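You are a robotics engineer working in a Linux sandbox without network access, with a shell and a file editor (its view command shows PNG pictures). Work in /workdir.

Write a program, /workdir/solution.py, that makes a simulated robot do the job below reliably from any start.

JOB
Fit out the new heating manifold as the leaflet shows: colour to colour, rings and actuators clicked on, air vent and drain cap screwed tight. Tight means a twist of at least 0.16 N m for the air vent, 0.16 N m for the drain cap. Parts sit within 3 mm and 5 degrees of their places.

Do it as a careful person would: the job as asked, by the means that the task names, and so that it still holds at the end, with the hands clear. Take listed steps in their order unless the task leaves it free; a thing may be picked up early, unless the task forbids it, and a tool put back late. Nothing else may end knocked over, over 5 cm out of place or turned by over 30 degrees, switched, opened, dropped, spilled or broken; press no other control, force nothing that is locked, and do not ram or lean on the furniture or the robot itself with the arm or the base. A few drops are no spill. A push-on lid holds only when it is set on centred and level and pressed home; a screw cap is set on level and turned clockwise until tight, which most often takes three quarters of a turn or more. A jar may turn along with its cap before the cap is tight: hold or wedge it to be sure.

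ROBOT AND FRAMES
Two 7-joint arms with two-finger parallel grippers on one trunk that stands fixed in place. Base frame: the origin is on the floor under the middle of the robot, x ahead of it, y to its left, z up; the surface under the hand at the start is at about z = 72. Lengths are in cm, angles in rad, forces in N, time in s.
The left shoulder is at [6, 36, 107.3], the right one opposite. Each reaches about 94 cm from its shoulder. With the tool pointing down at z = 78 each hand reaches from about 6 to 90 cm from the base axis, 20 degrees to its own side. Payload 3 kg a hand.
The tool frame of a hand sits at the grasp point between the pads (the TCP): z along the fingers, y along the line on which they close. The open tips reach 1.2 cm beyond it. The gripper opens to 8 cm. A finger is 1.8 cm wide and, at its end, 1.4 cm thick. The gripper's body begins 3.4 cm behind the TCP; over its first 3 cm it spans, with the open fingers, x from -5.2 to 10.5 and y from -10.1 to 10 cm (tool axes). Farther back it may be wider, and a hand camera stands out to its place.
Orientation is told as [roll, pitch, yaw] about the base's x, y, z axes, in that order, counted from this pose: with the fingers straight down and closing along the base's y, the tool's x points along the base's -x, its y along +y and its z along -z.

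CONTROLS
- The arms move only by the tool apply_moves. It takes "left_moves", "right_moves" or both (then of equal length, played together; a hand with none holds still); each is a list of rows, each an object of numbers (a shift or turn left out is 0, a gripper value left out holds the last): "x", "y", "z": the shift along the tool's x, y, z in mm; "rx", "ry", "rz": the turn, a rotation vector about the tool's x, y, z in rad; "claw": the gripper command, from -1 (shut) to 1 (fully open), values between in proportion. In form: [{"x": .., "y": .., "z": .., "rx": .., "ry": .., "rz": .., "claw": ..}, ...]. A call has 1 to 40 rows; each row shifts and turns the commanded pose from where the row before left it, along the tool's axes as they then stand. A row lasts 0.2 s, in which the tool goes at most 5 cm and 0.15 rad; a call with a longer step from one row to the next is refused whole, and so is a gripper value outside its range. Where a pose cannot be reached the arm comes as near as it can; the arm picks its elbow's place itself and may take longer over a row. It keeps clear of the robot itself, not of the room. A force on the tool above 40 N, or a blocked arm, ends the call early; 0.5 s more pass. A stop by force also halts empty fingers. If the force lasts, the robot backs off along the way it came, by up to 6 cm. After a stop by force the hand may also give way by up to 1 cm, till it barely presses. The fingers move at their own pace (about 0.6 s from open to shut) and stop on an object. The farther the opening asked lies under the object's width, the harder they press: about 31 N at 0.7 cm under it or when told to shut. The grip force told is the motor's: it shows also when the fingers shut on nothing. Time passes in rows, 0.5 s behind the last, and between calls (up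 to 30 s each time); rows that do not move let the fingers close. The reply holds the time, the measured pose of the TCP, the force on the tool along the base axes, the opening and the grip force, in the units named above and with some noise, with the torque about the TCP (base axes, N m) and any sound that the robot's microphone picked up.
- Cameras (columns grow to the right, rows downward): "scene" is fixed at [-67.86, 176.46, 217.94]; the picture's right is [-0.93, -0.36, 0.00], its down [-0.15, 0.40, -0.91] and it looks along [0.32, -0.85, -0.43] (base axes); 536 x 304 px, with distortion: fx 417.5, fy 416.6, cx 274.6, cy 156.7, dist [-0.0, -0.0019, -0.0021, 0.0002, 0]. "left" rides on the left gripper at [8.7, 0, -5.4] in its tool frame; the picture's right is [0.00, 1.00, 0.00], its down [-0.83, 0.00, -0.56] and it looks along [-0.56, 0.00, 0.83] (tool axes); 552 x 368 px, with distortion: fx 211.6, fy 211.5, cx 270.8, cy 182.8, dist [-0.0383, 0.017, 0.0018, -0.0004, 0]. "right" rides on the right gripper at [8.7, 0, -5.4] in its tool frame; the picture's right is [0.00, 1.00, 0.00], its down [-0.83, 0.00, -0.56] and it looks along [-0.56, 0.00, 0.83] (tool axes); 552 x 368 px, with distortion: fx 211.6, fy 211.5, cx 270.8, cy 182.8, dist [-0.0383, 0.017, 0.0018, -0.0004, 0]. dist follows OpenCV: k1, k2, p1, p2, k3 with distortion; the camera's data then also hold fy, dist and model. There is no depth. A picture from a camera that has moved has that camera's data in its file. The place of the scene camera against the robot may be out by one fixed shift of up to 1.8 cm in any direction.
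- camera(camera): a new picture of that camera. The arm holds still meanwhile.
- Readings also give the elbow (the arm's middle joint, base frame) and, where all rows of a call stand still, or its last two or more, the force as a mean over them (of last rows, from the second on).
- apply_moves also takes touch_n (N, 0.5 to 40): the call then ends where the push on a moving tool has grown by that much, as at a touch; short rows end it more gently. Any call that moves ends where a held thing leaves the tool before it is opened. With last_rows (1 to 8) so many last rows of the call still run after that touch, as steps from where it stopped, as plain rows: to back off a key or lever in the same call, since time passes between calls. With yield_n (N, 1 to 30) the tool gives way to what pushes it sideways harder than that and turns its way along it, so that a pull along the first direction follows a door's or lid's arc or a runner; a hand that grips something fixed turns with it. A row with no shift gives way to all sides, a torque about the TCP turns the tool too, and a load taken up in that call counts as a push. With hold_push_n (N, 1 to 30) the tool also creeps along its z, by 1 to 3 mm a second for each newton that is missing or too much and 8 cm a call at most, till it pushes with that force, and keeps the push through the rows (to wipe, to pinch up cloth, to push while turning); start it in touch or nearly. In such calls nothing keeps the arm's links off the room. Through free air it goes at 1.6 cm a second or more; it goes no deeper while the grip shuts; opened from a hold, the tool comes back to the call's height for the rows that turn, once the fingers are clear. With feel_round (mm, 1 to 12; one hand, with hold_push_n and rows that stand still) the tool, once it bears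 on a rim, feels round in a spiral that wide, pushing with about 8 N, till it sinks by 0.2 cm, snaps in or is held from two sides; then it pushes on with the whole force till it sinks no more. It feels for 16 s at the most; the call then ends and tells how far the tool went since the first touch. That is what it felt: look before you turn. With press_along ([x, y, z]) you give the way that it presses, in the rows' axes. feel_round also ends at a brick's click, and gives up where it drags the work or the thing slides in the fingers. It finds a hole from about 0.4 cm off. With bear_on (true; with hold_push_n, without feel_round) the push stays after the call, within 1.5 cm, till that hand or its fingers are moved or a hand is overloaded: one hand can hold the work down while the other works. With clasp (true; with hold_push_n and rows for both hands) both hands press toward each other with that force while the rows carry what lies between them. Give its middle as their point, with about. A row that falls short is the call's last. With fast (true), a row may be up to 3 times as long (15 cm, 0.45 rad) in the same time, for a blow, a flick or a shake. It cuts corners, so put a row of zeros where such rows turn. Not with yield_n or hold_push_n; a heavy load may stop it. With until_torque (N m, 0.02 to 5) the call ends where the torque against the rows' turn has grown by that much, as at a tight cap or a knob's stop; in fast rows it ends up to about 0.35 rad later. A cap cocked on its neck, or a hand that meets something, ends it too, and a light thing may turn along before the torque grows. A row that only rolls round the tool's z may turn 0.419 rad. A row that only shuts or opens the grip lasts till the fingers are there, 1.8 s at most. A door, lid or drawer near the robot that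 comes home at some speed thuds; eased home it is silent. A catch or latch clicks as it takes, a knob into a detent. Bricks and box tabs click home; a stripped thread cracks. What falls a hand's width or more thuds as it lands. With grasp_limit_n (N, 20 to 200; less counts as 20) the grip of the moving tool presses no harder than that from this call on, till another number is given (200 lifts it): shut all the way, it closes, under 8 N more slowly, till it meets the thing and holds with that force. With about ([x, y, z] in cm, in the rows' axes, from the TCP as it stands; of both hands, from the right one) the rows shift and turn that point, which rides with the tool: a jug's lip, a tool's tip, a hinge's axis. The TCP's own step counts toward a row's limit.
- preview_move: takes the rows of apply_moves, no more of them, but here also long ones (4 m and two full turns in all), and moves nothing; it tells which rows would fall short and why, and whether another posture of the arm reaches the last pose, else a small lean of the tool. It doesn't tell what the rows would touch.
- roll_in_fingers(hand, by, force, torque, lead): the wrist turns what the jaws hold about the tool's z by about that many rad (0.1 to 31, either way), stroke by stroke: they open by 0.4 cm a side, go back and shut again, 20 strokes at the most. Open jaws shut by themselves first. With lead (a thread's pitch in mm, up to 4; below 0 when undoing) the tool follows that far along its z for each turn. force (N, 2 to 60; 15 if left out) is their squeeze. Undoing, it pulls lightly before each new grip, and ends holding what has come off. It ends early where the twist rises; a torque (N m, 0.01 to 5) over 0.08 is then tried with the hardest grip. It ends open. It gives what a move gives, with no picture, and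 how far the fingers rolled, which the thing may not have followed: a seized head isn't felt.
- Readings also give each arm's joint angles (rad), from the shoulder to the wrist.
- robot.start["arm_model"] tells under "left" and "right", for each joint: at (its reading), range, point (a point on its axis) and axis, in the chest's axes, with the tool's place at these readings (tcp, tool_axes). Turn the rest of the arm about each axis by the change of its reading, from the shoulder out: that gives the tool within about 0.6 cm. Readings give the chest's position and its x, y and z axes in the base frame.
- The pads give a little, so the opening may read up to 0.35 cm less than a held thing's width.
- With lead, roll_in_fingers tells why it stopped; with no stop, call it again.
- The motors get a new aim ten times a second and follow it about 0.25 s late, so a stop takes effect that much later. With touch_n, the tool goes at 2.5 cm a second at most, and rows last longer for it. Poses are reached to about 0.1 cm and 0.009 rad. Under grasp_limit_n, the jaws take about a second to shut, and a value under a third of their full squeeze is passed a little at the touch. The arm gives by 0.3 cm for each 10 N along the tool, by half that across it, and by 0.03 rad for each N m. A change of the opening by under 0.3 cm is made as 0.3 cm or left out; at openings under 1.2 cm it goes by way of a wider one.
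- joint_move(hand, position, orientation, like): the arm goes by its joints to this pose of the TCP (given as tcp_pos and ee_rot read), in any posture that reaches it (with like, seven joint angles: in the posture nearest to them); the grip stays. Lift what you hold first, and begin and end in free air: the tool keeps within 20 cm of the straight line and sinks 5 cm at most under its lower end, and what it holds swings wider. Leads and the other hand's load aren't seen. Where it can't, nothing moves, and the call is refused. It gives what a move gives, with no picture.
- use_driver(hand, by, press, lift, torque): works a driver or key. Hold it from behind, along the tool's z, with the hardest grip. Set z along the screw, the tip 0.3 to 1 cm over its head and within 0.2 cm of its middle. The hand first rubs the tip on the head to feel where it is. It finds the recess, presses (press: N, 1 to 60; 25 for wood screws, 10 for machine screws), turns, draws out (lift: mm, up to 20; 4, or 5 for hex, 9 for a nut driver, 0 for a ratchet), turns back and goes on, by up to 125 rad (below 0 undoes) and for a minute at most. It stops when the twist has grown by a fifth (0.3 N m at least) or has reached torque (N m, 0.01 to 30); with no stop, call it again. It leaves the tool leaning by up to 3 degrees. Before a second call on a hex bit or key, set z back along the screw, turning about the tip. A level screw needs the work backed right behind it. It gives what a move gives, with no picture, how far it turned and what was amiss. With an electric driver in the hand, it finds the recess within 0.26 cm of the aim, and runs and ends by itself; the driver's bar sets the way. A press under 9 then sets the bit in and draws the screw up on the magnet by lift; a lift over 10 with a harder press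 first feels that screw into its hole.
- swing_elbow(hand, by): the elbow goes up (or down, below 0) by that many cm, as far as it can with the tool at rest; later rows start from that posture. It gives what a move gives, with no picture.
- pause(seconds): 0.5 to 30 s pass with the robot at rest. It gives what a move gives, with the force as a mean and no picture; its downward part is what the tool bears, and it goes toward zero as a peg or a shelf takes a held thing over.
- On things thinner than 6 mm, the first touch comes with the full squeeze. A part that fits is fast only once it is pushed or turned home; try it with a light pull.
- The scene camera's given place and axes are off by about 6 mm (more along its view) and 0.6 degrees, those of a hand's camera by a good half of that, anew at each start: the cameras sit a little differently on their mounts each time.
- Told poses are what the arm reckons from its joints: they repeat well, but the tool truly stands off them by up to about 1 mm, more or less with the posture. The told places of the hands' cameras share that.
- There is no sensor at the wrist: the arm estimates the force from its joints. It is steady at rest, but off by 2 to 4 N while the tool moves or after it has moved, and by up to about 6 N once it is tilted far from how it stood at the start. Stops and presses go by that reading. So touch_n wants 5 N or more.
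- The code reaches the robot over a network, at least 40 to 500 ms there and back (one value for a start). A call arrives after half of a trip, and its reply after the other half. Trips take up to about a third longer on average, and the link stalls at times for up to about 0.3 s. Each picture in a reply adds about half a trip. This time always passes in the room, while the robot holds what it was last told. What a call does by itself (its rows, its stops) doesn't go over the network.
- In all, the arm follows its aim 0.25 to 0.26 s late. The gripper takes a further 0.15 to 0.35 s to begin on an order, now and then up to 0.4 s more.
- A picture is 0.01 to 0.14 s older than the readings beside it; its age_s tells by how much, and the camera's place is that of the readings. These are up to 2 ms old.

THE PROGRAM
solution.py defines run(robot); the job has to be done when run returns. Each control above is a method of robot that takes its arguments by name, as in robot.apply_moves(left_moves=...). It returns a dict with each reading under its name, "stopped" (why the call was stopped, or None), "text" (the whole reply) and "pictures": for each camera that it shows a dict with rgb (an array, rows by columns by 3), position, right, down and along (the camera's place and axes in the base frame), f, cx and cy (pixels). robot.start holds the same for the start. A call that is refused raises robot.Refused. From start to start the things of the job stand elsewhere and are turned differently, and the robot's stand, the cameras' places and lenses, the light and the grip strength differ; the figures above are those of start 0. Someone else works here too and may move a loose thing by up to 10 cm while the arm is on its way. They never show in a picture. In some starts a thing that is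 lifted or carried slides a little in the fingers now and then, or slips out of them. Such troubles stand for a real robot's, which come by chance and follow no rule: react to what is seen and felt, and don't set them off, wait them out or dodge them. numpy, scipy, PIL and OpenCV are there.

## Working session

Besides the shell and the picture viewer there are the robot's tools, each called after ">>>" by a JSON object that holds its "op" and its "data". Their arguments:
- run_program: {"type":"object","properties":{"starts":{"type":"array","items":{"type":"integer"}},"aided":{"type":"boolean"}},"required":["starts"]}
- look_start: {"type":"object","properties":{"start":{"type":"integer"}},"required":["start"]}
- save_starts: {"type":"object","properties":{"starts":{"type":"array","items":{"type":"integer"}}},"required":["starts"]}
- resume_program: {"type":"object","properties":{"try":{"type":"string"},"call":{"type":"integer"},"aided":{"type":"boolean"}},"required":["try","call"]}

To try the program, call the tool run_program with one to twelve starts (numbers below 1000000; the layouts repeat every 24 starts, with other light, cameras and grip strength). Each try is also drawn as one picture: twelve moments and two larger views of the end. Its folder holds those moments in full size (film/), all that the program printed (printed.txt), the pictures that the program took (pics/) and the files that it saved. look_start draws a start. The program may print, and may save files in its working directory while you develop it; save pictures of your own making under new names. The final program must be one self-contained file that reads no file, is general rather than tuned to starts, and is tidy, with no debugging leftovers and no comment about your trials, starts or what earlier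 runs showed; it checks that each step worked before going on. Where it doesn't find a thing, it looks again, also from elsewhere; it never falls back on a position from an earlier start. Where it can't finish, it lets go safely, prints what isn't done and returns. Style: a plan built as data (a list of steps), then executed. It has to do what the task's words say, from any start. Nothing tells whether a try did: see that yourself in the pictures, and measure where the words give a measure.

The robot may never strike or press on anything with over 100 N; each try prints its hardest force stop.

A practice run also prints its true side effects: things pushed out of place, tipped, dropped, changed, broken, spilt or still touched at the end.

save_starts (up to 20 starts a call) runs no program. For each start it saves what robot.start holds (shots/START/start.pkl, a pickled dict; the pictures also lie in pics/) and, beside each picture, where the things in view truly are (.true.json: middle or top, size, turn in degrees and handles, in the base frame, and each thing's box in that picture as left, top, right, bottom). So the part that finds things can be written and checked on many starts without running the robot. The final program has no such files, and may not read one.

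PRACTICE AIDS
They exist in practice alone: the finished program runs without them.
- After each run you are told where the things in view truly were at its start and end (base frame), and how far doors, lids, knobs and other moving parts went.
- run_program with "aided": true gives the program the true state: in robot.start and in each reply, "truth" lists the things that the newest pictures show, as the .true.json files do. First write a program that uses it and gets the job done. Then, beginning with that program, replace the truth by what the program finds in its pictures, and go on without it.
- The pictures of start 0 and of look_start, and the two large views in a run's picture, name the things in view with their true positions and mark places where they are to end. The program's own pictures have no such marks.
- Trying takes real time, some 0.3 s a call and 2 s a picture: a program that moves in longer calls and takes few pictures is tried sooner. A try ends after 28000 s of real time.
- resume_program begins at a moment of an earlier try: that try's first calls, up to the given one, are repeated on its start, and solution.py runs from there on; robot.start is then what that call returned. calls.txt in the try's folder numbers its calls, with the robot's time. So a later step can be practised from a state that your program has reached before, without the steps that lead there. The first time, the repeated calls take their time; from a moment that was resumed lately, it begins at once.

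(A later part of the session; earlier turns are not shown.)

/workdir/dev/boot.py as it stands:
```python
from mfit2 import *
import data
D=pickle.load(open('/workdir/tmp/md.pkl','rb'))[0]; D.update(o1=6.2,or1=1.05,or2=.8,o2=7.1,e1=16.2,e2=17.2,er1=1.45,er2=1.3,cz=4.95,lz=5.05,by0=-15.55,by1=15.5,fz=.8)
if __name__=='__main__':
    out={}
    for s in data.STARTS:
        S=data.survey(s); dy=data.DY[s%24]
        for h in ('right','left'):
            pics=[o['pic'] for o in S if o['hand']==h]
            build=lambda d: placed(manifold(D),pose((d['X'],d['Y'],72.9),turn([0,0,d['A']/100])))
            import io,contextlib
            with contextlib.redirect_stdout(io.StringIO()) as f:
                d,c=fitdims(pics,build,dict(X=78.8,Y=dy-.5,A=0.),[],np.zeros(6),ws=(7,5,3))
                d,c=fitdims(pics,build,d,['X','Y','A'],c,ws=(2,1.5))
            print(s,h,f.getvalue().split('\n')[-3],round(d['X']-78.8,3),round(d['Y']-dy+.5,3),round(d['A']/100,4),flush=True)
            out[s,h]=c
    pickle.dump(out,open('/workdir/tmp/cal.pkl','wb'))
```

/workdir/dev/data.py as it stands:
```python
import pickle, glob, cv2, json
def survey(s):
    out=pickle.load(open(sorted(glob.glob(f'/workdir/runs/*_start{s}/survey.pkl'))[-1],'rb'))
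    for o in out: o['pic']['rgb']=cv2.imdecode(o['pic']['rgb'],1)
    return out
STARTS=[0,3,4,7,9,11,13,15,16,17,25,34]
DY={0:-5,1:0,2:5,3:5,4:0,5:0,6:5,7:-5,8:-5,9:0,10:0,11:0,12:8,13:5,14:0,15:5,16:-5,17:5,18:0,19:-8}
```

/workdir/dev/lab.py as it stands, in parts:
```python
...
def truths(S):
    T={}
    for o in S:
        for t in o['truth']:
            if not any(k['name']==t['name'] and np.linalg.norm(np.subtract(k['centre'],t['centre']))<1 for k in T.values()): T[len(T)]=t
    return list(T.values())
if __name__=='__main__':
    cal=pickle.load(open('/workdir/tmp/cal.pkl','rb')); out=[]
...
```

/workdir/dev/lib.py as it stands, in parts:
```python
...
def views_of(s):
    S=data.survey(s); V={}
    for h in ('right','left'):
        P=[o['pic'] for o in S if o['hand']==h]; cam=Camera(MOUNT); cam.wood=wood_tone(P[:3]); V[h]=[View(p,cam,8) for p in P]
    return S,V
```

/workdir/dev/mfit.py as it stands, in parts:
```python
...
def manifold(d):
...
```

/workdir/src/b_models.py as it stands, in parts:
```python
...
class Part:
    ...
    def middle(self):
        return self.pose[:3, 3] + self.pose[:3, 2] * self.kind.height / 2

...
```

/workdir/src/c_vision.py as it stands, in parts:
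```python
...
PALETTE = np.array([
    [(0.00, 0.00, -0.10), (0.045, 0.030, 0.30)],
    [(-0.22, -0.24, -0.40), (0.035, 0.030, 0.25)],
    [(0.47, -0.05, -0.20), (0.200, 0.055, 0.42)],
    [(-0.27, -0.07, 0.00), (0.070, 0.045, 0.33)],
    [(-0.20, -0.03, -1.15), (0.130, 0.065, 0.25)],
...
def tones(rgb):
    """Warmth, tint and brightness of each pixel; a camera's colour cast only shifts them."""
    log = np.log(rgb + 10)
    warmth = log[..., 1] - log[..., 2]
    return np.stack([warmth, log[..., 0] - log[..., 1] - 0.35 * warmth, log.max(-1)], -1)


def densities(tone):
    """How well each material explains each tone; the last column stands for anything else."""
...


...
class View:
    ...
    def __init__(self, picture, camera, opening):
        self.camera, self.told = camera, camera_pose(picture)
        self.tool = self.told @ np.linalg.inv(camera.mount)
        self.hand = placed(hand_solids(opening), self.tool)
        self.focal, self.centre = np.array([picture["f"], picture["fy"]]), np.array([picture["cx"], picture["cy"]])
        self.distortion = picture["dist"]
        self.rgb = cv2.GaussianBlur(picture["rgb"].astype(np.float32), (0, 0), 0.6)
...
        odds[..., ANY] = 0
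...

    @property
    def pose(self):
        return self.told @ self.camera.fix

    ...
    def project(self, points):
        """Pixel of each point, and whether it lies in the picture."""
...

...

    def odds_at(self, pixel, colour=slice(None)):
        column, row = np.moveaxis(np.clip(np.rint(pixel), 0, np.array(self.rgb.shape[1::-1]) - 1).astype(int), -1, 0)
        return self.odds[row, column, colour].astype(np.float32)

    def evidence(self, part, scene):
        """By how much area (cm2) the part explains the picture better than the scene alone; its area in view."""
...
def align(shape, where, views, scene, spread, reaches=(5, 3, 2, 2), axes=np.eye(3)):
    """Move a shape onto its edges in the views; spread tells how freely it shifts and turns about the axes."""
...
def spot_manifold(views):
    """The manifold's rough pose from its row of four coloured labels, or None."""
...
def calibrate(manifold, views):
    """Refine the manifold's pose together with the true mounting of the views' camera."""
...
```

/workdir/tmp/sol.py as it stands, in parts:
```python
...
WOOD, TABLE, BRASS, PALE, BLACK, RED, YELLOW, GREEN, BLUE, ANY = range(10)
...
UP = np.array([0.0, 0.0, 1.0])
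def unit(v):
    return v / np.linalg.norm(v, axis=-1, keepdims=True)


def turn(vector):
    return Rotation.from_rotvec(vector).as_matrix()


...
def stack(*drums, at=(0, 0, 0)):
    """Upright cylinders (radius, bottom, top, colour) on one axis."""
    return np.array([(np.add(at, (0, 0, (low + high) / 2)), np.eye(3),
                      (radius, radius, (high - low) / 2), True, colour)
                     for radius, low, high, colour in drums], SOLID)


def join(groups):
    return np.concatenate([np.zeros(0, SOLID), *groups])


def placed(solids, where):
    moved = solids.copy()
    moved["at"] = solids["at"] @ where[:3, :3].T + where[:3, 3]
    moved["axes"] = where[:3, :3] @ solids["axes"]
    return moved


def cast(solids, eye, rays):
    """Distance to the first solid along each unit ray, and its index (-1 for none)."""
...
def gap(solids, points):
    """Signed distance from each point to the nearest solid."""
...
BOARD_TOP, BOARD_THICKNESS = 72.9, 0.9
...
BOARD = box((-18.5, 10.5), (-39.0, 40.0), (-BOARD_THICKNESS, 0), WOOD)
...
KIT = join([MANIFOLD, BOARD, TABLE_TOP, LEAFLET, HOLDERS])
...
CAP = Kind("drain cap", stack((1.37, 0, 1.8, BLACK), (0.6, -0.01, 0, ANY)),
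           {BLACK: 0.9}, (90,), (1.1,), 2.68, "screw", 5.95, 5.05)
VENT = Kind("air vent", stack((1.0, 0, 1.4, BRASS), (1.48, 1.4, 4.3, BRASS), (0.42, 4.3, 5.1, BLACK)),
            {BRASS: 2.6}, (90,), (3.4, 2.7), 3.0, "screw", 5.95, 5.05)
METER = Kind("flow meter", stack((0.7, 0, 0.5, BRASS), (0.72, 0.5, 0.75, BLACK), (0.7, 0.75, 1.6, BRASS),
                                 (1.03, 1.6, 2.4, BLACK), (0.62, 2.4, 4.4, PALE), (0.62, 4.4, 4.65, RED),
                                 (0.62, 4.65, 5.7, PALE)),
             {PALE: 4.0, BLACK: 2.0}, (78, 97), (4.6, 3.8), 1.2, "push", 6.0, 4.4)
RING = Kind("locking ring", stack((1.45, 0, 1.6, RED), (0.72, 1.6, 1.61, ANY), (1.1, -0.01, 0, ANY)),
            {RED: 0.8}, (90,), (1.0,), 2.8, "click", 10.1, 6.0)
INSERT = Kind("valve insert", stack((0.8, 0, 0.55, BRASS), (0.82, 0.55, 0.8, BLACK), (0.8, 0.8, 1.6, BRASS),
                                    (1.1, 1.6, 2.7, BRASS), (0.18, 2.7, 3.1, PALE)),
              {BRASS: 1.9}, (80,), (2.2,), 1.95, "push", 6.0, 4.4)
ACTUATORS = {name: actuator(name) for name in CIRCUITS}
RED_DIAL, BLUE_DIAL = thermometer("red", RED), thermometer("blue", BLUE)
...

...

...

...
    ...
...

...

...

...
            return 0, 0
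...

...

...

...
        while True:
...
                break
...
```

View /workdir/tmp/a.png

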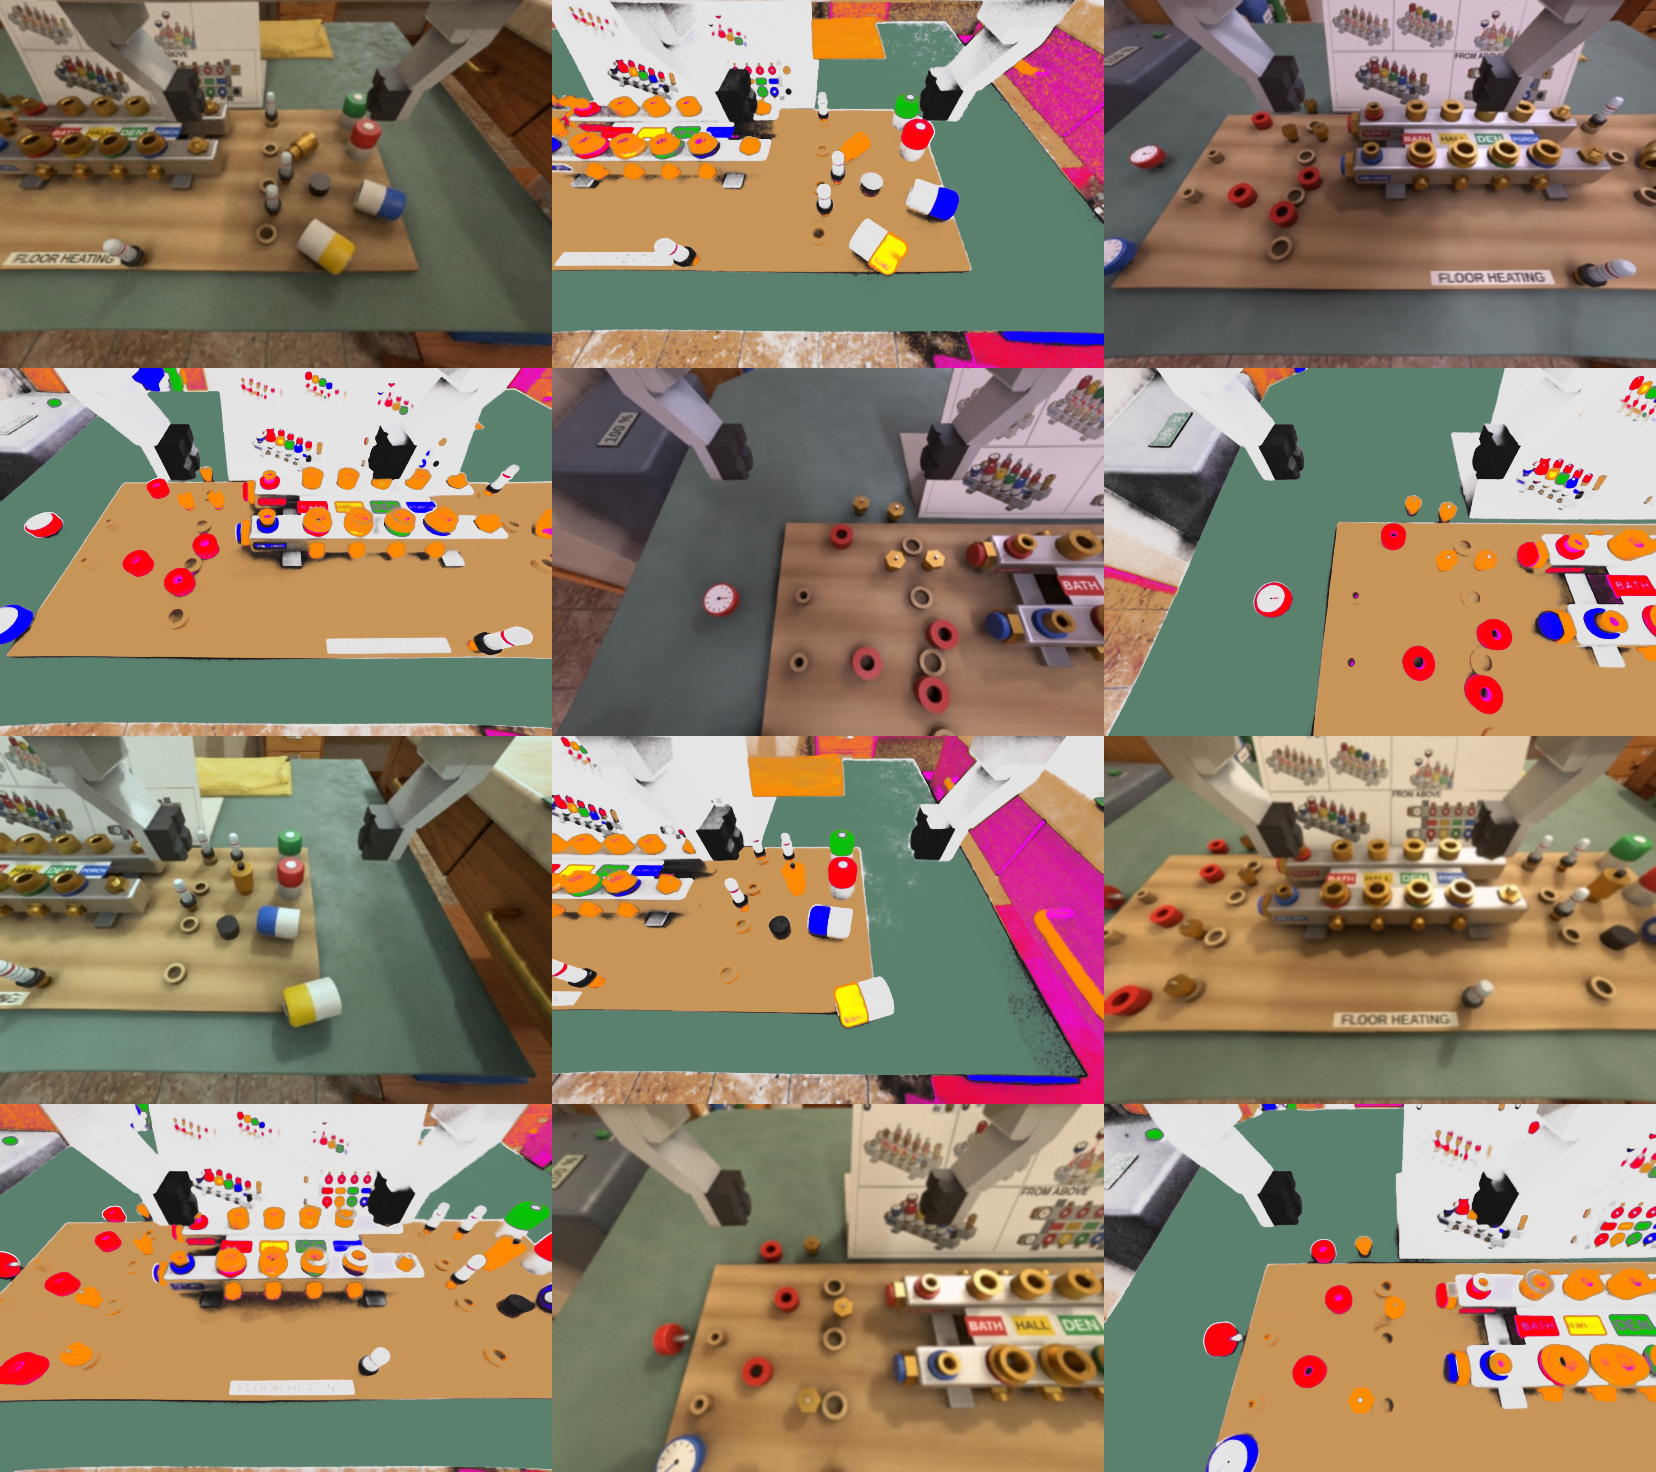

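```bash
cd /workdir && python3 - <<'E'
s=open('src/c_vision.py').read()
s=s.replace('''        density = densities(tones(self.rgb) - camera.wood)
        self.odds = (density / density.sum(-1, keepdims=True)).astype(np.float16)
        self.odds[..., ANY] = 0
''','''        tone = tones(self.rgb) - camera.wood
        density = densities(tone)
        odds = density / density.sum(-1, keepdims=True)
        odds[..., BLACK] += odds[..., PALE] * np.clip(-3 * (tone[..., 2] + 0.2), 0, 0.8)    # black with a sheen
        odds[..., ANY] = 0
        self.odds = odds.astype(np.float16)
''')
s=s.replace('''    found = [(1 + (((tone - mean) / spread) ** 2).sum(-1) / 5) ** -4 / spread.prod() for mean, spread in PALETTE]
    return np.stack(found + [np.ones_like(found[0])], -1)
''','''    mean, spread = PALETTE[:, 0], PALETTE[:, 1]
    misfit = 1 + (tone ** 2 @ (spread ** -2).T - 2 * tone @ (mean / spread ** 2).T + ((mean / spread) ** 2).sum(1)) / 5
    return np.concatenate([1 / (np.square(misfit * misfit) * spread.prod(1)), np.ones_like(tone[..., :1])], -1)
''')
open('src/c_vision.py','w').write(s)
E
cat > src/d_world.py <<'E'

class World:
    """What is known of the table: the manifold's pose and the parts that have been found."""

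    def __init__(self, manifold):
        self.manifold, self.parts = manifold, []

    def scene(self, without=()):
        return join([placed(KIT, self.manifold)] + [part.solids for part in self.parts if part not in without])

    def point(self, x, y, z=0):
        return self.manifold[:3, :3] @ (x, y, z) + self.manifold[:3, 3]

    def ground(self, points):
        """Height of the board, or of the table beside it, under the points."""
        local = (points - self.manifold[:3, 3]) @ self.manifold[:3, :3] - BOARD["at"][0]
        return self.manifold[2, 3] - BOARD_THICKNESS * (abs(local[..., :2]) > BOARD["half"][0, :2]).any(-1)

    def resting(self, kind, point, height, tilt, heading):
        """The pose in which a part rests on the ground, with its axis at that height over the point."""
        axes = turn(UP * heading) @ turn((0, tilt, 0))
        shape = kind.shape
        lowest = (shape["at"][:, 2] * math.cos(tilt) - shape["half"][:, 2] * abs(math.cos(tilt))
                  - shape["half"][:, 0] * math.sin(tilt)).min()
        foot = point - axes[:, 2] * height
        foot[2] = self.ground(foot + axes[:, 2] * kind.height / 2) - lowest
        return pose(foot, axes)

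    def settle(self, part):
        """Take a part that was measured close to one of its resting poses as being in it."""
        axis = part.pose[:3, 2]
        for tilt in np.radians((0, 180) + part.kind.side_rests):
            rest = self.resting(part.kind, part.middle, part.kind.height / 2, tilt, math.atan2(axis[1], axis[0]))
            if abs(part.tilt - tilt) < 0.12 and abs(Part(part.kind, rest).middle[2] - part.middle[2]) < 0.3:
                part.pose = rest

    def support(self, part, views, scene):
        """Mean area by which the views speak for the part, and its share of the area seen."""
        gain, area = np.transpose([view.evidence(part, scene) for view in views])
        if area.max() < 1.5:
            return 0, 0
        return (gain * area).sum() / area.sum(), gain.sum() / area.sum()

    def patches(self, views, colours):
        """Places above the table where the views agree on a colour that nothing known explains."""
        scene = self.scene()
        grid = np.stack(np.meshgrid(np.arange(-24, 22, 0.5), np.arange(-62, 62, 0.5), 0, indexing="ij"), -1)
        grid = grid @ self.manifold[:3, :3].T + self.manifold[:3, 3]
        grid[..., 2] = self.ground(grid)
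        grid = grid + np.arange(0.5, 9, 0.8)[:, None] * UP
        votes, seen = np.zeros(grid.shape[:3] + (ANY + 1,), np.float32), np.full(grid.shape[:3], 0.5)
        for view in views:
            pixel, inside = view.project(grid)
            distance = np.linalg.norm(grid - view.eye, axis=-1)
            inside &= distance < 42
            cell = np.rint(pixel[inside] / 2).astype(int) @ (1, 1000)
            _, first, back = np.unique(cell, return_index=True, return_inverse=True)
            known = join([scene, view.hand])
            depth, index = (a[back] for a in cast(known, view.eye, unit(grid[inside][first] - view.eye)))
            odds = view.odds_at(pixel[inside])
            odds[np.arange(len(odds)), np.append(known["colour"], ANY)[index]] = 0
            clear = distance[inside] < depth
            votes[inside] += odds * clear[:, None]
            seen[inside] += clear
        for colour in colours:
            share = ndimage.gaussian_filter(votes[..., colour] / seen, (1.2, 1.2, 0.6), mode="constant")
            peaks = np.argwhere((share == ndimage.maximum_filter(share, (5, 5, 7))) & (share > 0.22))
            for peak in sorted(map(tuple, peaks), key=lambda peak: -share[peak])[:25]:
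                yield colour, grid[peak]

    def guess(self, kind, colour, point, views, scene):
        """The best pose in which a part of that kind could make the colour patch at the point."""
        poses = [self.resting(kind, point, kind.marks[colour], math.radians(tilt), heading)
                 for tilt in (0, 180) + kind.side_rests
                 for heading in np.arange(0, 2 * np.pi, np.pi / 6 if tilt % 180 else 7)]
        for where in poses:
            lift = point[2] - (where[2, 3] + where[2, 2] * kind.marks[colour])
            where[2, 3] += lift if lift > 2 else 0
        guesses = sorted((Part(kind, where) for where in poses), key=lambda part: -self.support(part, views[:3], scene)[0])
        guesses = [part for part in guesses[:3] if self.support(part, views, scene)[1] > 0.1]
        for part in guesses:
            part.pose = align(kind.shape, part.pose, views, scene, (0.6, 0.6, 0.3, 0.2, 0.2, 0.3), (6, 4, 3, 2))
        return max(guesses, key=lambda part: self.support(part, views, scene)[0], default=None)

    def search(self, wanted, views):
        """Find parts of the wanted kinds in the views and add them; the best supported go first."""
        wanted, scene, guesses, added = list(wanted), self.scene(), {}, []
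        for colour, point in self.patches(views, sorted({colour for kind in wanted for colour in kind.marks})):
            near = sorted((view for view in views if view.shows(point, scene)),
                          key=lambda view: np.linalg.norm(view.eye - point))[:5]
            for kind in dict.fromkeys(wanted):
                if colour in kind.marks and len(near) > 1:
                    guesses[self.guess(kind, colour, point, near, scene)] = near
        guesses.pop(None, None)
        while True:
            scene = self.scene()
            scores = {part: self.support(part, near, scene) for part, near in guesses.items()
                      if part.kind in wanted and gap(scene, part.middle) > 0.3}
            good = [part for part, (_, share) in scores.items() if share > 0.35]
            if not good:
                break
            added.append(max(good, key=lambda part: scores[part][0] * scores[part][1]))
            added[-1].score = scores[added[-1]]
            self.parts.append(added[-1])
            wanted.remove(added[-1].kind)
        for part in added:
            part.pose = align(part.kind.shape, part.pose, guesses[part], self.scene([part]), (0.3,) * 6, (3, 2, 2))
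            part.raw = part.pose
            self.settle(part)

E
python3 - <<'E'
s=open('/workdir/src/c_vision.py').read()
s=s.replace('''    def odds_at(self''','''    def shows(self, point, scene):
        ahead = point - self.eye
        return self.project(point)[1] and (cast(join([scene, self.hand]), self.eye, unit(ahead)[None])[0][0]
                                           > np.linalg.norm(ahead) - 0.3)

    def odds_at(self''')
open('/workdir/src/c_vision.py','w').write(s)
E
cat > dev/t2.py <<'E'
from lib import *
from lab import truths
ALL=[CAP,VENT]+[METER]*4+[RING]*4+[INSERT]*4+list(ACTUATORS.values())+[RED_DIAL,BLUE_DIAL]
def build(s):
    S,V=views_of(s); m=spot_manifold(V['right'][:3]); ms=[calibrate(m,V[h]) for h in V]
    W=World(ms[0]); W.search(ALL,V['right']+V['left']); return S,V,W
def report(S,W,verbose=False):
    T=truths(S); errs=[]
    for t in T:
        c=[p for p in W.parts if p.kind.name==t['name']]
        if not c: print('   MISSING',t['name'],t['centre']); continue
        p=min(c,key=lambda p:np.linalg.norm(p.middle-t['centre'])); e=p.middle-t['centre']; r=Part(p.kind,p.raw); errs.append(np.linalg.norm(e[:2]))
        if verbose or np.linalg.norm(e)>.25 or abs(np.degrees(p.tilt)-t['tilt'])>3: print('  ',t['name'],t['centre'],t['tilt'],'err',e.round(2),'tilt %.0f raw %.0f dz %.2f'%(np.degrees(p.tilt),np.degrees(r.tilt),r.middle[2]-t['centre'][2]),np.round(p.score,2))
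    for p in W.parts:
        if not any(t['name']==p.kind.name and np.linalg.norm(p.middle-t['centre'])<1 for t in T): print('   (no truth)',p.kind.name,p.middle.round(1),'tilt %.0f'%np.degrees(p.tilt),np.round(p.score,2))
    print('   n',len(W.parts),'xy err med %.2f max %.2f'%(np.median(errs),max(errs)),'min share %.2f'%min(p.score[1] for p in W.parts))
if __name__=='__main__':
    ims=[]
    for s in map(int,sys.argv[1:]):
        t=time.time(); S,V,W=build(s); print(s,'%.0fs'%(time.time()-t)); report(S,W); sys.stdout.flush()
        pickle.dump((W.manifold,[(p.kind.name,p.pose) for p in W.parts],{h:V[h][0].camera for h in V}),open(f'/workdir/tmp/world{s}.pkl','wb'))
E
cd dev && export OMP_NUM_THREADS=1 && python3 t2.py 0 && (python3 t2.py 3 4 7 9 11 13 > ../tmp/o1 & sleep 2; python3 t2.py 15 16 17 25 34 > ../tmp/o2; wait; cat ../tmp/o1 ../tmp/o2)
```

```text
0 26s
   valve insert [80.3, 17.4, 74.4] 0 err [-4.26  8.23 -0.23] tilt 2 raw 2 dz -0.23 [3.39 0.67]
   flow meter [75.7, -31.7, 75.7] 0 err [-4.3   3.71  0.16] tilt 0 raw 0 dz 0.07 [3.97 0.71]
   valve insert [83.4, 24.9, 74.4] 0 err [-7.36  0.73 -0.23] tilt 2 raw 2 dz -0.23 [3.39 0.67]
   locking ring [73.2, 15.8, 73.7] 0 err [-0.24 -0.06  0.17] tilt 75 raw 75 dz 0.17 [4.76 0.79]
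   locking ring [68.4, 23.3, 73.7] 0 err [-0.17 -0.12  0.01] tilt 82 raw 82 dz 0.01 [4.54 0.82]
   locking ring [90.8, 19.0, 72.8] 0 err [-0.15 -0.   -0.06] tilt 70 raw 70 dz -0.06 [4.15 0.81]
   locking ring [90.3, 26.1, 73.3] 20 err [-0.1   0.02 -0.42] tilt 72 raw 72 dz -0.42 [4.7  0.89]
   (no truth) air vent [ 82.8 -33.2  74.5] tilt 90 [10.63  0.84]
   (no truth) drain cap [87.3 54.3 79. ] tilt 17 [5.3  0.74]
   (no truth) valve insert [ 92.  -62.2  78.8] tilt 88 [3.91 0.69]
   (no truth) flow meter [97.3 53.9 77.9] tilt 4 [4.51 0.57]
   (no truth) valve insert [ 98.9 -29.3  80.8] tilt 175 [3.69 0.62]
   n 20 xy err med 0.10 max 9.27 min share 0.57
3 29s
   valve insert [62.5, 29.0, 74.4] 0 err [ 8.89 -0.89  0.02] tilt 0 raw 1 dz 0.01 [3.41 0.72]
   flow meter [61.0, -22.7, 75.7] 0 err [12.7   2.62  0.02] tilt 0 raw 1 dz -0.03 [4.37 0.71]
   valve insert [86.5, 37.7, 74.4] 0 err [-15.11  -9.59   0.02] tilt 0 raw 1 dz 0.01 [3.41 0.72]
   valve insert [67.0, 29.9, 74.4] 0 err [ 4.39 -1.79  0.02] tilt 0 raw 1 dz 0.01 [3.41 0.72]
   locking ring [64.6, 34.8, 73.7] 0 err [ 0.   -0.08  0.11] tilt 78 raw 78 dz 0.11 [4.27 0.72]
   locking ring [87.2, 29.8, 73.7] 0 err [-0.09  0.2   0.19] tilt 65 raw 65 dz 0.19 [4.85 0.78]
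   locking ring [80.2, 32.1, 73.7] 0 err [0.01 0.14 0.  ] tilt 59 raw 59 dz 0.00 [5.44 0.83]
   (no truth) air vent [ 78.1 -24.8  75.4] tilt 0 [9.59 0.84]
   (no truth) drain cap [84.7 64.  79. ] tilt 87 [7.29 0.95]
   (no truth) locking ring [91.9 36.  72.8] tilt 82 [5.04 0.81]
   (no truth) valve insert [ 99.3 -17.9  81.2] tilt 164 [4.43 0.78]
   (no truth) flow meter [92.  63.2 78.6] tilt 14 [4.76 0.59]
   (no truth) valve insert [100.  -23.5  79.6] tilt 87 [3.48 0.64]
   (no truth) valve insert [ 92.9 -53.4  78.4] tilt 74 [3.4  0.58]
   n 20 xy err med 0.11 max 17.90 min share 0.58
4 27s
   flow meter [68.3, -8.7, 75.7] 0 err [  3.63 -19.36   0.1 ] tilt 0 raw 1 dz -0.03 [4.15 0.72]
   valve insert [71.4, 23.0, 74.4] 0 err [-4.62  0.21  0.1 ] tilt 0 raw 0 dz 0.01 [3.19 0.59]
   valve insert [76.3, 23.9, 74.4] 0 err [ 0.24 -0.09  0.1 ] tilt 0 raw 4 dz -0.05 [3.55 0.68]
   locking ring [78.2, 29.8, 73.7] 0 err [ 0.13 -0.09  0.04] tilt 68 raw 68 dz 0.04 [5.5  0.86]
   (no truth) air vent [ 75.5 -24.5  74.4] tilt 90 [10.41  0.88]
   (no truth) drain cap [83.7 60.  79.7] tilt 91 [7.27 0.95]
   (no truth) locking ring [83.5 26.1 73.8] tilt 66 [5.51 0.87]
   (no truth) flow meter [93.7 58.1 78.7] tilt 8 [4.9 0.6]
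   (no truth) valve insert [ 93.4 -57.   79.8] tilt 74 [3.81 0.65]
   n 20 xy err med 0.10 max 19.70 min share 0.59
7 27s
   valve insert [91.3, 24.4, 73.5] 0 err [-8.96 -3.41  1.09] tilt 0 raw 1 dz 0.81 [3.51 0.63]
   valve insert [90.2, 19.7, 73.5] 0 err [-7.86  1.29  1.09] tilt 0 raw 1 dz 0.81 [3.51 0.63]
   flow meter [67.7, -28.7, 75.7] 0 err [ 4.85 -1.67  0.19] tilt 0 raw 1 dz 0.01 [4.32 0.73]
   flow meter [85.0, -28.0, 75.7] 0 err [-12.45  -2.37   0.19] tilt 0 raw 1 dz 0.01 [4.32 0.73]
   locking ring [74.1, 16.5, 73.7] 0 err [-0.12 -0.07  0.06] tilt 77 raw 77 dz 0.06 [4.51 0.76]
   locking ring [71.4, 24.8, 73.7] 0 err [-0.03 -0.04 -0.06] tilt 67 raw 67 dz -0.06 [4.57 0.82]
   locking ring [86.2, 27.2, 73.7] 0 err [ 0.03  0.   -0.06] tilt 71 raw 71 dz -0.06 [5.27 0.87]
   (no truth) air vent [ 78.  -33.   74.5] tilt 90 [10.84  0.85]
   (no truth) drain cap [86.8 54.1 79. ] tilt 93 [6.05 0.81]
   (no truth) flow meter [93.2 54.4 78.9] tilt 10 [5.35 0.66]
   (no truth) flow meter [95.5 54.  77.7] tilt 3 [5.12 0.66]
   (no truth) valve insert [ 64.2 -62.1  78.6] tilt 83 [3.67 0.62]
   (no truth) valve insert [ 99.8 -29.1  80. ] tilt 84 [3.39 0.62]
   n 20 xy err med 0.08 max 12.67 min share 0.62
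9 26s
   valve insert [84.0, 27.6, 74.4] 0 err [-19.41  -4.66   0.04] tilt 0 raw 4 dz -0.08 [3.55 0.7 ]
   flow meter [69.6, -26.2, 75.7] 0 err [13.63  1.82  0.04] tilt 0 raw 2 dz -0.06 [4.34 0.63]
   valve insert [88.5, 31.9, 74.4] 0 err [-23.91  -8.96   0.04] tilt 0 raw 4 dz -0.08 [3.55 0.7 ]
   flow meter [69.5, -32.2, 75.7] 0 err [13.73  7.82  0.04] tilt 0 raw 2 dz -0.06 [4.34 0.63]
   valve insert [81.7, 20.9, 74.4] 0 err [-17.11   2.04   0.04] tilt 0 raw 4 dz -0.08 [3.55 0.7 ]
   locking ring [64.6, 29.8, 73.7] 0 err [ 0.03 -0.12 -0.03] tilt 75 raw 75 dz -0.03 [4.56 0.75]
   locking ring [70.0, 27.3, 73.7] 0 err [-0.08 -0.2  -0.08] tilt 105 raw 105 dz -0.08 [3.86 0.76]
   locking ring [76.6, 25.2, 73.7] 0 err [ 0.02 -0.1   0.07] tilt 60 raw 60 dz 0.07 [4.97 0.78]
   (no truth) air vent [ 77.6 -31.3  74.4] tilt 90 [10.73  0.86]
   (no truth) drain cap [81.4 56.7 79.7] tilt 90 [7.31 0.96]
   (no truth) locking ring [91.4 26.7 72.9] tilt 95 [4.75 0.76]
   (no truth) flow meter [95.7 20.8 74.5] tilt 24 [4.42 0.73]
   (no truth) flow meter [93.8 57.1 78.7] tilt 14 [4.87 0.6 ]
   (no truth) valve insert [ 91.7 -56.6  79.8] tilt 76 [3.75 0.64]
   (no truth) valve insert [100.1 -23.6  79.6] tilt 91 [3.39 0.61]
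   (no truth) valve insert [ 68.4 -59.4  77. ] tilt 80 [3.31 0.6 ]
   n 20 xy err med 0.16 max 25.53 min share 0.60
11 27s
   valve insert [62.4, 28.9, 74.4] 0 err [ 8.22 -3.99  0.04] tilt 0 raw 1 dz 0.04 [3.41 0.63]
   flow meter [66.8, -16.1, 75.7] 0 err [ 4.61 -6.9   0.04] tilt 0 raw 1 dz -0.08 [3.75 0.66]
   valve insert [91.5, 25.5, 73.5] 0 err [-20.88  -0.59   0.94] tilt 0 raw 1 dz 0.94 [3.41 0.63]
   flow meter [67.7, -24.7, 75.7] 0 err [3.71 1.7  0.04] tilt 0 raw 1 dz -0.08 [3.75 0.66]
   valve insert [92.3, 28.7, 73.0] 80 err [-21.68  -3.79   1.44] tilt 0 raw 1 dz 1.44 [3.41 0.63]
   locking ring [66.5, 30.1, 73.7] 0 err [-0.26  0.09 -0.01] tilt 110 raw 110 dz -0.01 [3.45 0.71]
   locking ring [71.4, 29.8, 73.7] 0 err [-0.11 -0.02  0.07] tilt 79 raw 79 dz 0.07 [4.51 0.81]
   locking ring [78.4, 26.2, 73.7] 0 err [-0.12 -0.03  0.19] tilt 70 raw 70 dz 0.19 [4.93 0.79]
   (no truth) blue actuator [ 70.6 -39.3  74.8] tilt 90 [16.58  0.89]
   (no truth) air vent [ 83.9 -33.9  74.4] tilt 90 [10.06  0.8 ]
   (no truth) drain cap [81.5 56.3 79.7] tilt 91 [7.35 0.97]
   (no truth) locking ring [83.4 26.3 73.7] tilt 68 [5.23 0.82]
   (no truth) flow meter [94.3 57.2 78.8] tilt 9 [4.87 0.59]
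   (no truth) flow meter [97.4 20.4 72.9] tilt 76 [3.81 0.68]
   (no truth) valve insert [100.  -23.6  79.6] tilt 91 [3.57 0.64]
   (no truth) valve insert [ 91.9 -57.6  78.7] tilt 85 [3.48 0.63]
   (no truth) valve insert [ 68.4 -58.8  78.2] tilt 78 [3.24 0.58]
   n 20 xy err med 0.10 max 22.01 min share 0.58
13 31s
   flow meter [65.9, -7.8, 75.7] 0 err [  5.52 -10.16   0.16] tilt 0 raw 1 dz 0.04 [4.2  0.74]
   valve insert [92.0, 34.5, 73.5] 0 err [-13.76  -6.54   1.06] tilt 0 raw 1 dz 0.87 [3.44 0.72]
   valve insert [73.3, 26.4, 74.4] 0 err [-2.17  4.09  0.16] tilt 0 raw 1 dz 0.07 [3.56 0.7 ]
   locking ring [64.6, 34.8, 73.7] 0 err [ 0.01 -0.04  0.01] tilt 79 raw 79 dz 0.01 [4.95 0.84]
   locking ring [70.4, 36.9, 73.7] 0 err [ 0.03 -0.02  0.11] tilt 101 raw 101 dz 0.11 [4.58 0.82]
   locking ring [78.2, 34.8, 73.7] 0 err [ 0.02 -0.02  0.01] tilt 70 raw 70 dz 0.01 [4.92 0.83]
   locking ring [83.2, 33.4, 73.7] 0 err [ 0.   -0.02  0.04] tilt 60 raw 60 dz 0.04 [5.5  0.85]
   (no truth) air vent [ 78.2 -24.8  75.6] tilt 0 [9.46 0.84]
   (no truth) drain cap [85.2 64.1 79.1] tilt 89 [7.45 0.97]
   (no truth) valve insert [ 98.8 -17.8  80.5] tilt 74 [4.   0.68]
   (no truth) flow meter [93.8 61.4 78.8] tilt 21 [4.67 0.58]
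   (no truth) valve insert [100.2 -23.1  79.9] tilt 86 [3.82 0.67]
   n 20 xy err med 0.05 max 15.23 min share 0.58
15 28s
   valve insert [81.5, 27.0, 74.4] 0 err [-9.63  3.43  0.09] tilt 0 raw 5 dz 0.03 [3.48 0.68]
   valve insert [91.4, 31.2, 73.5] 0 err [-19.53  -0.77   0.99] tilt 0 raw 5 dz 0.93 [3.48 0.68]
   flow meter [85.0, -18.0, 75.7] 0 err [-0.78 -5.    0.09] tilt 0 raw 1 dz -0.01 [4.49 0.64]
   locking ring [63.4, 33.7, 73.7] 0 err [0.02 0.02 0.03] tilt 118 raw 118 dz 0.03 [4.37 0.79]
   locking ring [74.6, 36.3, 73.7] 0 err [-0.06  0.04 -0.01] tilt 72 raw 72 dz -0.01 [4.68 0.82]
   locking ring [83.1, 33.9, 73.7] 0 err [0.01 0.05 0.01] tilt 65 raw 65 dz 0.01 [5.46 0.84]
   (no truth) blue actuator [ 71.1 -29.9  74.8] tilt 90 [16.96  0.9 ]
   (no truth) drain cap [81.  58.2 79.9] tilt 78 [7.09 0.94]
   (no truth) air vent [ 78.2 -24.8  75.5] tilt 0 [8.59 0.76]
   (no truth) locking ring [90.7 37.1 72.8] tilt 88 [4.38 0.8 ]
   (no truth) flow meter [95.4 61.4 79.8] tilt 100 [4.79 0.6 ]
   (no truth) valve insert [100.8 -16.4  79.7] tilt 75 [3.19 0.64]
   (no truth) valve insert [ 68.3 -53.7  77.1] tilt 94 [3.03 0.55]
   n 20 xy err med 0.06 max 19.54 min share 0.55
16 27s
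   valve insert [65.5, 20.2, 74.4] 0 err [12.76 -2.22  0.04] tilt 0 raw 3 dz -0.02 [3.41 0.66]
   valve insert [92.5, 24.3, 73.0] 80 err [-14.24  -6.32   1.44] tilt 0 raw 3 dz 1.38 [3.41 0.66]
   valve insert [85.0, 18.0, 74.4] 0 err [-6.74 -0.02  0.04] tilt 0 raw 3 dz -0.02 [3.41 0.66]
   locking ring [64.6, 24.8, 73.7] 0 err [ 0.06 -0.05 -0.04] tilt 74 raw 74 dz -0.04 [4.42 0.73]
   locking ring [71.4, 24.8, 73.7] 0 err [ 0.05 -0.04 -0.01] tilt 69 raw 69 dz -0.01 [4.59 0.82]
   locking ring [76.7, 22.6, 73.7] 0 err [ 0.05 -0.06  0.02] tilt 68 raw 68 dz 0.02 [4.79 0.8 ]
   (no truth) blue actuator [ 71.  -43.5  74.8] tilt 90 [17.32  0.86]
   (no truth) air vent [ 79.2 -31.4  74.4] tilt 90 [10.58  0.85]
   (no truth) drain cap [87.4 54.5 78.9] tilt 16 [6.83 0.94]
   (no truth) locking ring [83.7 27.6 73.7] tilt 64 [5.24 0.82]
   (no truth) valve insert [ 63.4 -62.5  78.7] tilt 81 [3.91 0.67]
   (no truth) valve insert [ 91.6 -61.7  79.6] tilt 73 [3.59 0.63]
   (no truth) valve insert [ 67.7 -63.7  78.2] tilt 83 [3.57 0.6 ]
   n 20 xy err med 0.08 max 15.58 min share 0.60
17 30s
   valve insert [91.0, 30.2, 73.5] 0 err [-21.52   0.54   0.97] tilt 0 raw 1 dz 0.91 [3.53 0.71]
   locking ring [76.5, 30.3, 73.7] 0 err [-0.12 -0.05  0.06] tilt 78 raw 78 dz 0.06 [4.45 0.76]
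   locking ring [66.7, 36.8, 73.7] 0 err [-0.08 -0.31 -0.01] tilt 94 raw 94 dz -0.01 [3.8 0.7]
   locking ring [91.6, 37.0, 72.8] 0 err [-0.07  0.02 -0.02] tilt 83 raw 83 dz -0.02 [4.95 0.79]
   (no truth) blue actuator [ 83.4 -24.3  74.8] tilt 90 [16.96  0.83]
   (no truth) drain cap [85.4 63.9 78.8] tilt 91 [7.41 0.97]
   (no truth) air vent [ 99.4 -18.7  80.8] tilt 89 [8.38 0.72]
   (no truth) locking ring [82.9 36.  73.7] tilt 69 [5.21 0.81]
   (no truth) valve insert [ 69.8 -32.6  74.5] tilt 75 [4.42 0.77]
   n 20 xy err med 0.07 max 21.52 min share 0.63
25 26s
   valve insert [66.6, 23.8, 74.4] 0 err [12.63  2.61  0.08] tilt 0 raw 4 dz -0.08 [3.64 0.69]
   valve insert [71.3, 26.8, 74.4] 0 err [ 7.93 -0.39  0.08] tilt 0 raw 4 dz -0.08 [3.64 0.69]
   flow meter [85.0, -23.0, 75.7] 0 err [-8.66 -2.49  0.08] tilt 0 raw 1 dz -0.09 [3.96 0.64]
   MISSING red actuator [78.2, -36.6, 75.5]
   locking ring [62.4, 31.2, 73.7] 0 err [17.59 -0.05 -0.13] tilt 63 raw 63 dz -0.13 [5.17 0.82]
   locking ring [90.2, 25.1, 73.3] 22 err [-0.28  0.01 -0.22] tilt 100 raw 100 dz -0.22 [4.66 0.87]
   locking ring [79.9, 31.1, 73.7] 0 err [ 0.09  0.05 -0.13] tilt 63 raw 63 dz -0.13 [5.17 0.82]
   locking ring [91.5, 30.9, 72.8] 0 err [ 0.16 -0.02 -0.14] tilt 59 raw 59 dz -0.14 [4.89 0.79]
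   (no truth) air vent [ 83.5 -30.7  74.4] tilt 90 [10.18  0.84]
   (no truth) drain cap [83.7 59.5 79.7] tilt 90 [7.37 0.96]
   (no truth) locking ring [ 77.3 -36.3  76.5] tilt 110 [4.9  0.87]
   (no truth) flow meter [93.5 57.4 78.8] tilt 21 [4.85 0.61]
   (no truth) valve insert [ 93.6 -56.5  79.4] tilt 76 [3.89 0.67]
   (no truth) valve insert [ 99.9 -25.6  80.9] tilt 67 [3.66 0.68]
   n 19 xy err med 0.13 max 17.59 min share 0.61
34 28s
   valve insert [79.5, 27.6, 74.4] 0 err [-10.39  -4.23   0.02] tilt 0 raw 2 dz -0.10 [3.27 0.64]
   flow meter [67.1, -22.6, 75.7] 0 err [0.22 8.02 0.02] tilt 0 raw 1 dz -0.15 [3.92 0.67]
   valve insert [85.0, 23.0, 74.4] 0 err [ 5.54  6.31 -1.36] tilt 80 raw 82 dz -1.53 [3.42 0.66]
   flow meter [85.0, -23.0, 75.7] 0 err [-8.88  0.59  0.02] tilt 0 raw 1 dz -0.08 [4.4  0.72]
   locking ring [64.6, 29.8, 73.7] 0 err [ 0.04 -0.07 -0.11] tilt 78 raw 78 dz -0.11 [5.01 0.84]
   locking ring [78.3, 31.8, 73.7] 0 err [ 0.01 -0.08 -0.03] tilt 67 raw 67 dz -0.03 [5.43 0.85]
   locking ring [85.0, 29.8, 73.7] 0 err [-0.   -0.08 -0.05] tilt 65 raw 65 dz -0.05 [5.36 0.84]
   (no truth) air vent [ 83.9 -30.1  74.3] tilt 90 [9.51 0.78]
   (no truth) drain cap [89.4 58.  77.1] tilt 89 [7.32 0.96]
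   (no truth) flow meter [94.9 20.9 74.7] tilt 23 [3.85 0.77]
   (no truth) valve insert [ 92.8 -57.8  79. ] tilt 70 [3.91 0.68]
   (no truth) flow meter [94.6 57.2 78.7] tilt 6 [4.61 0.56]
   (no truth) valve insert [ 99.9 -23.4  79.7] tilt 89 [3.45 0.62]
   n 20 xy err med 0.08 max 11.22 min share 0.56
```

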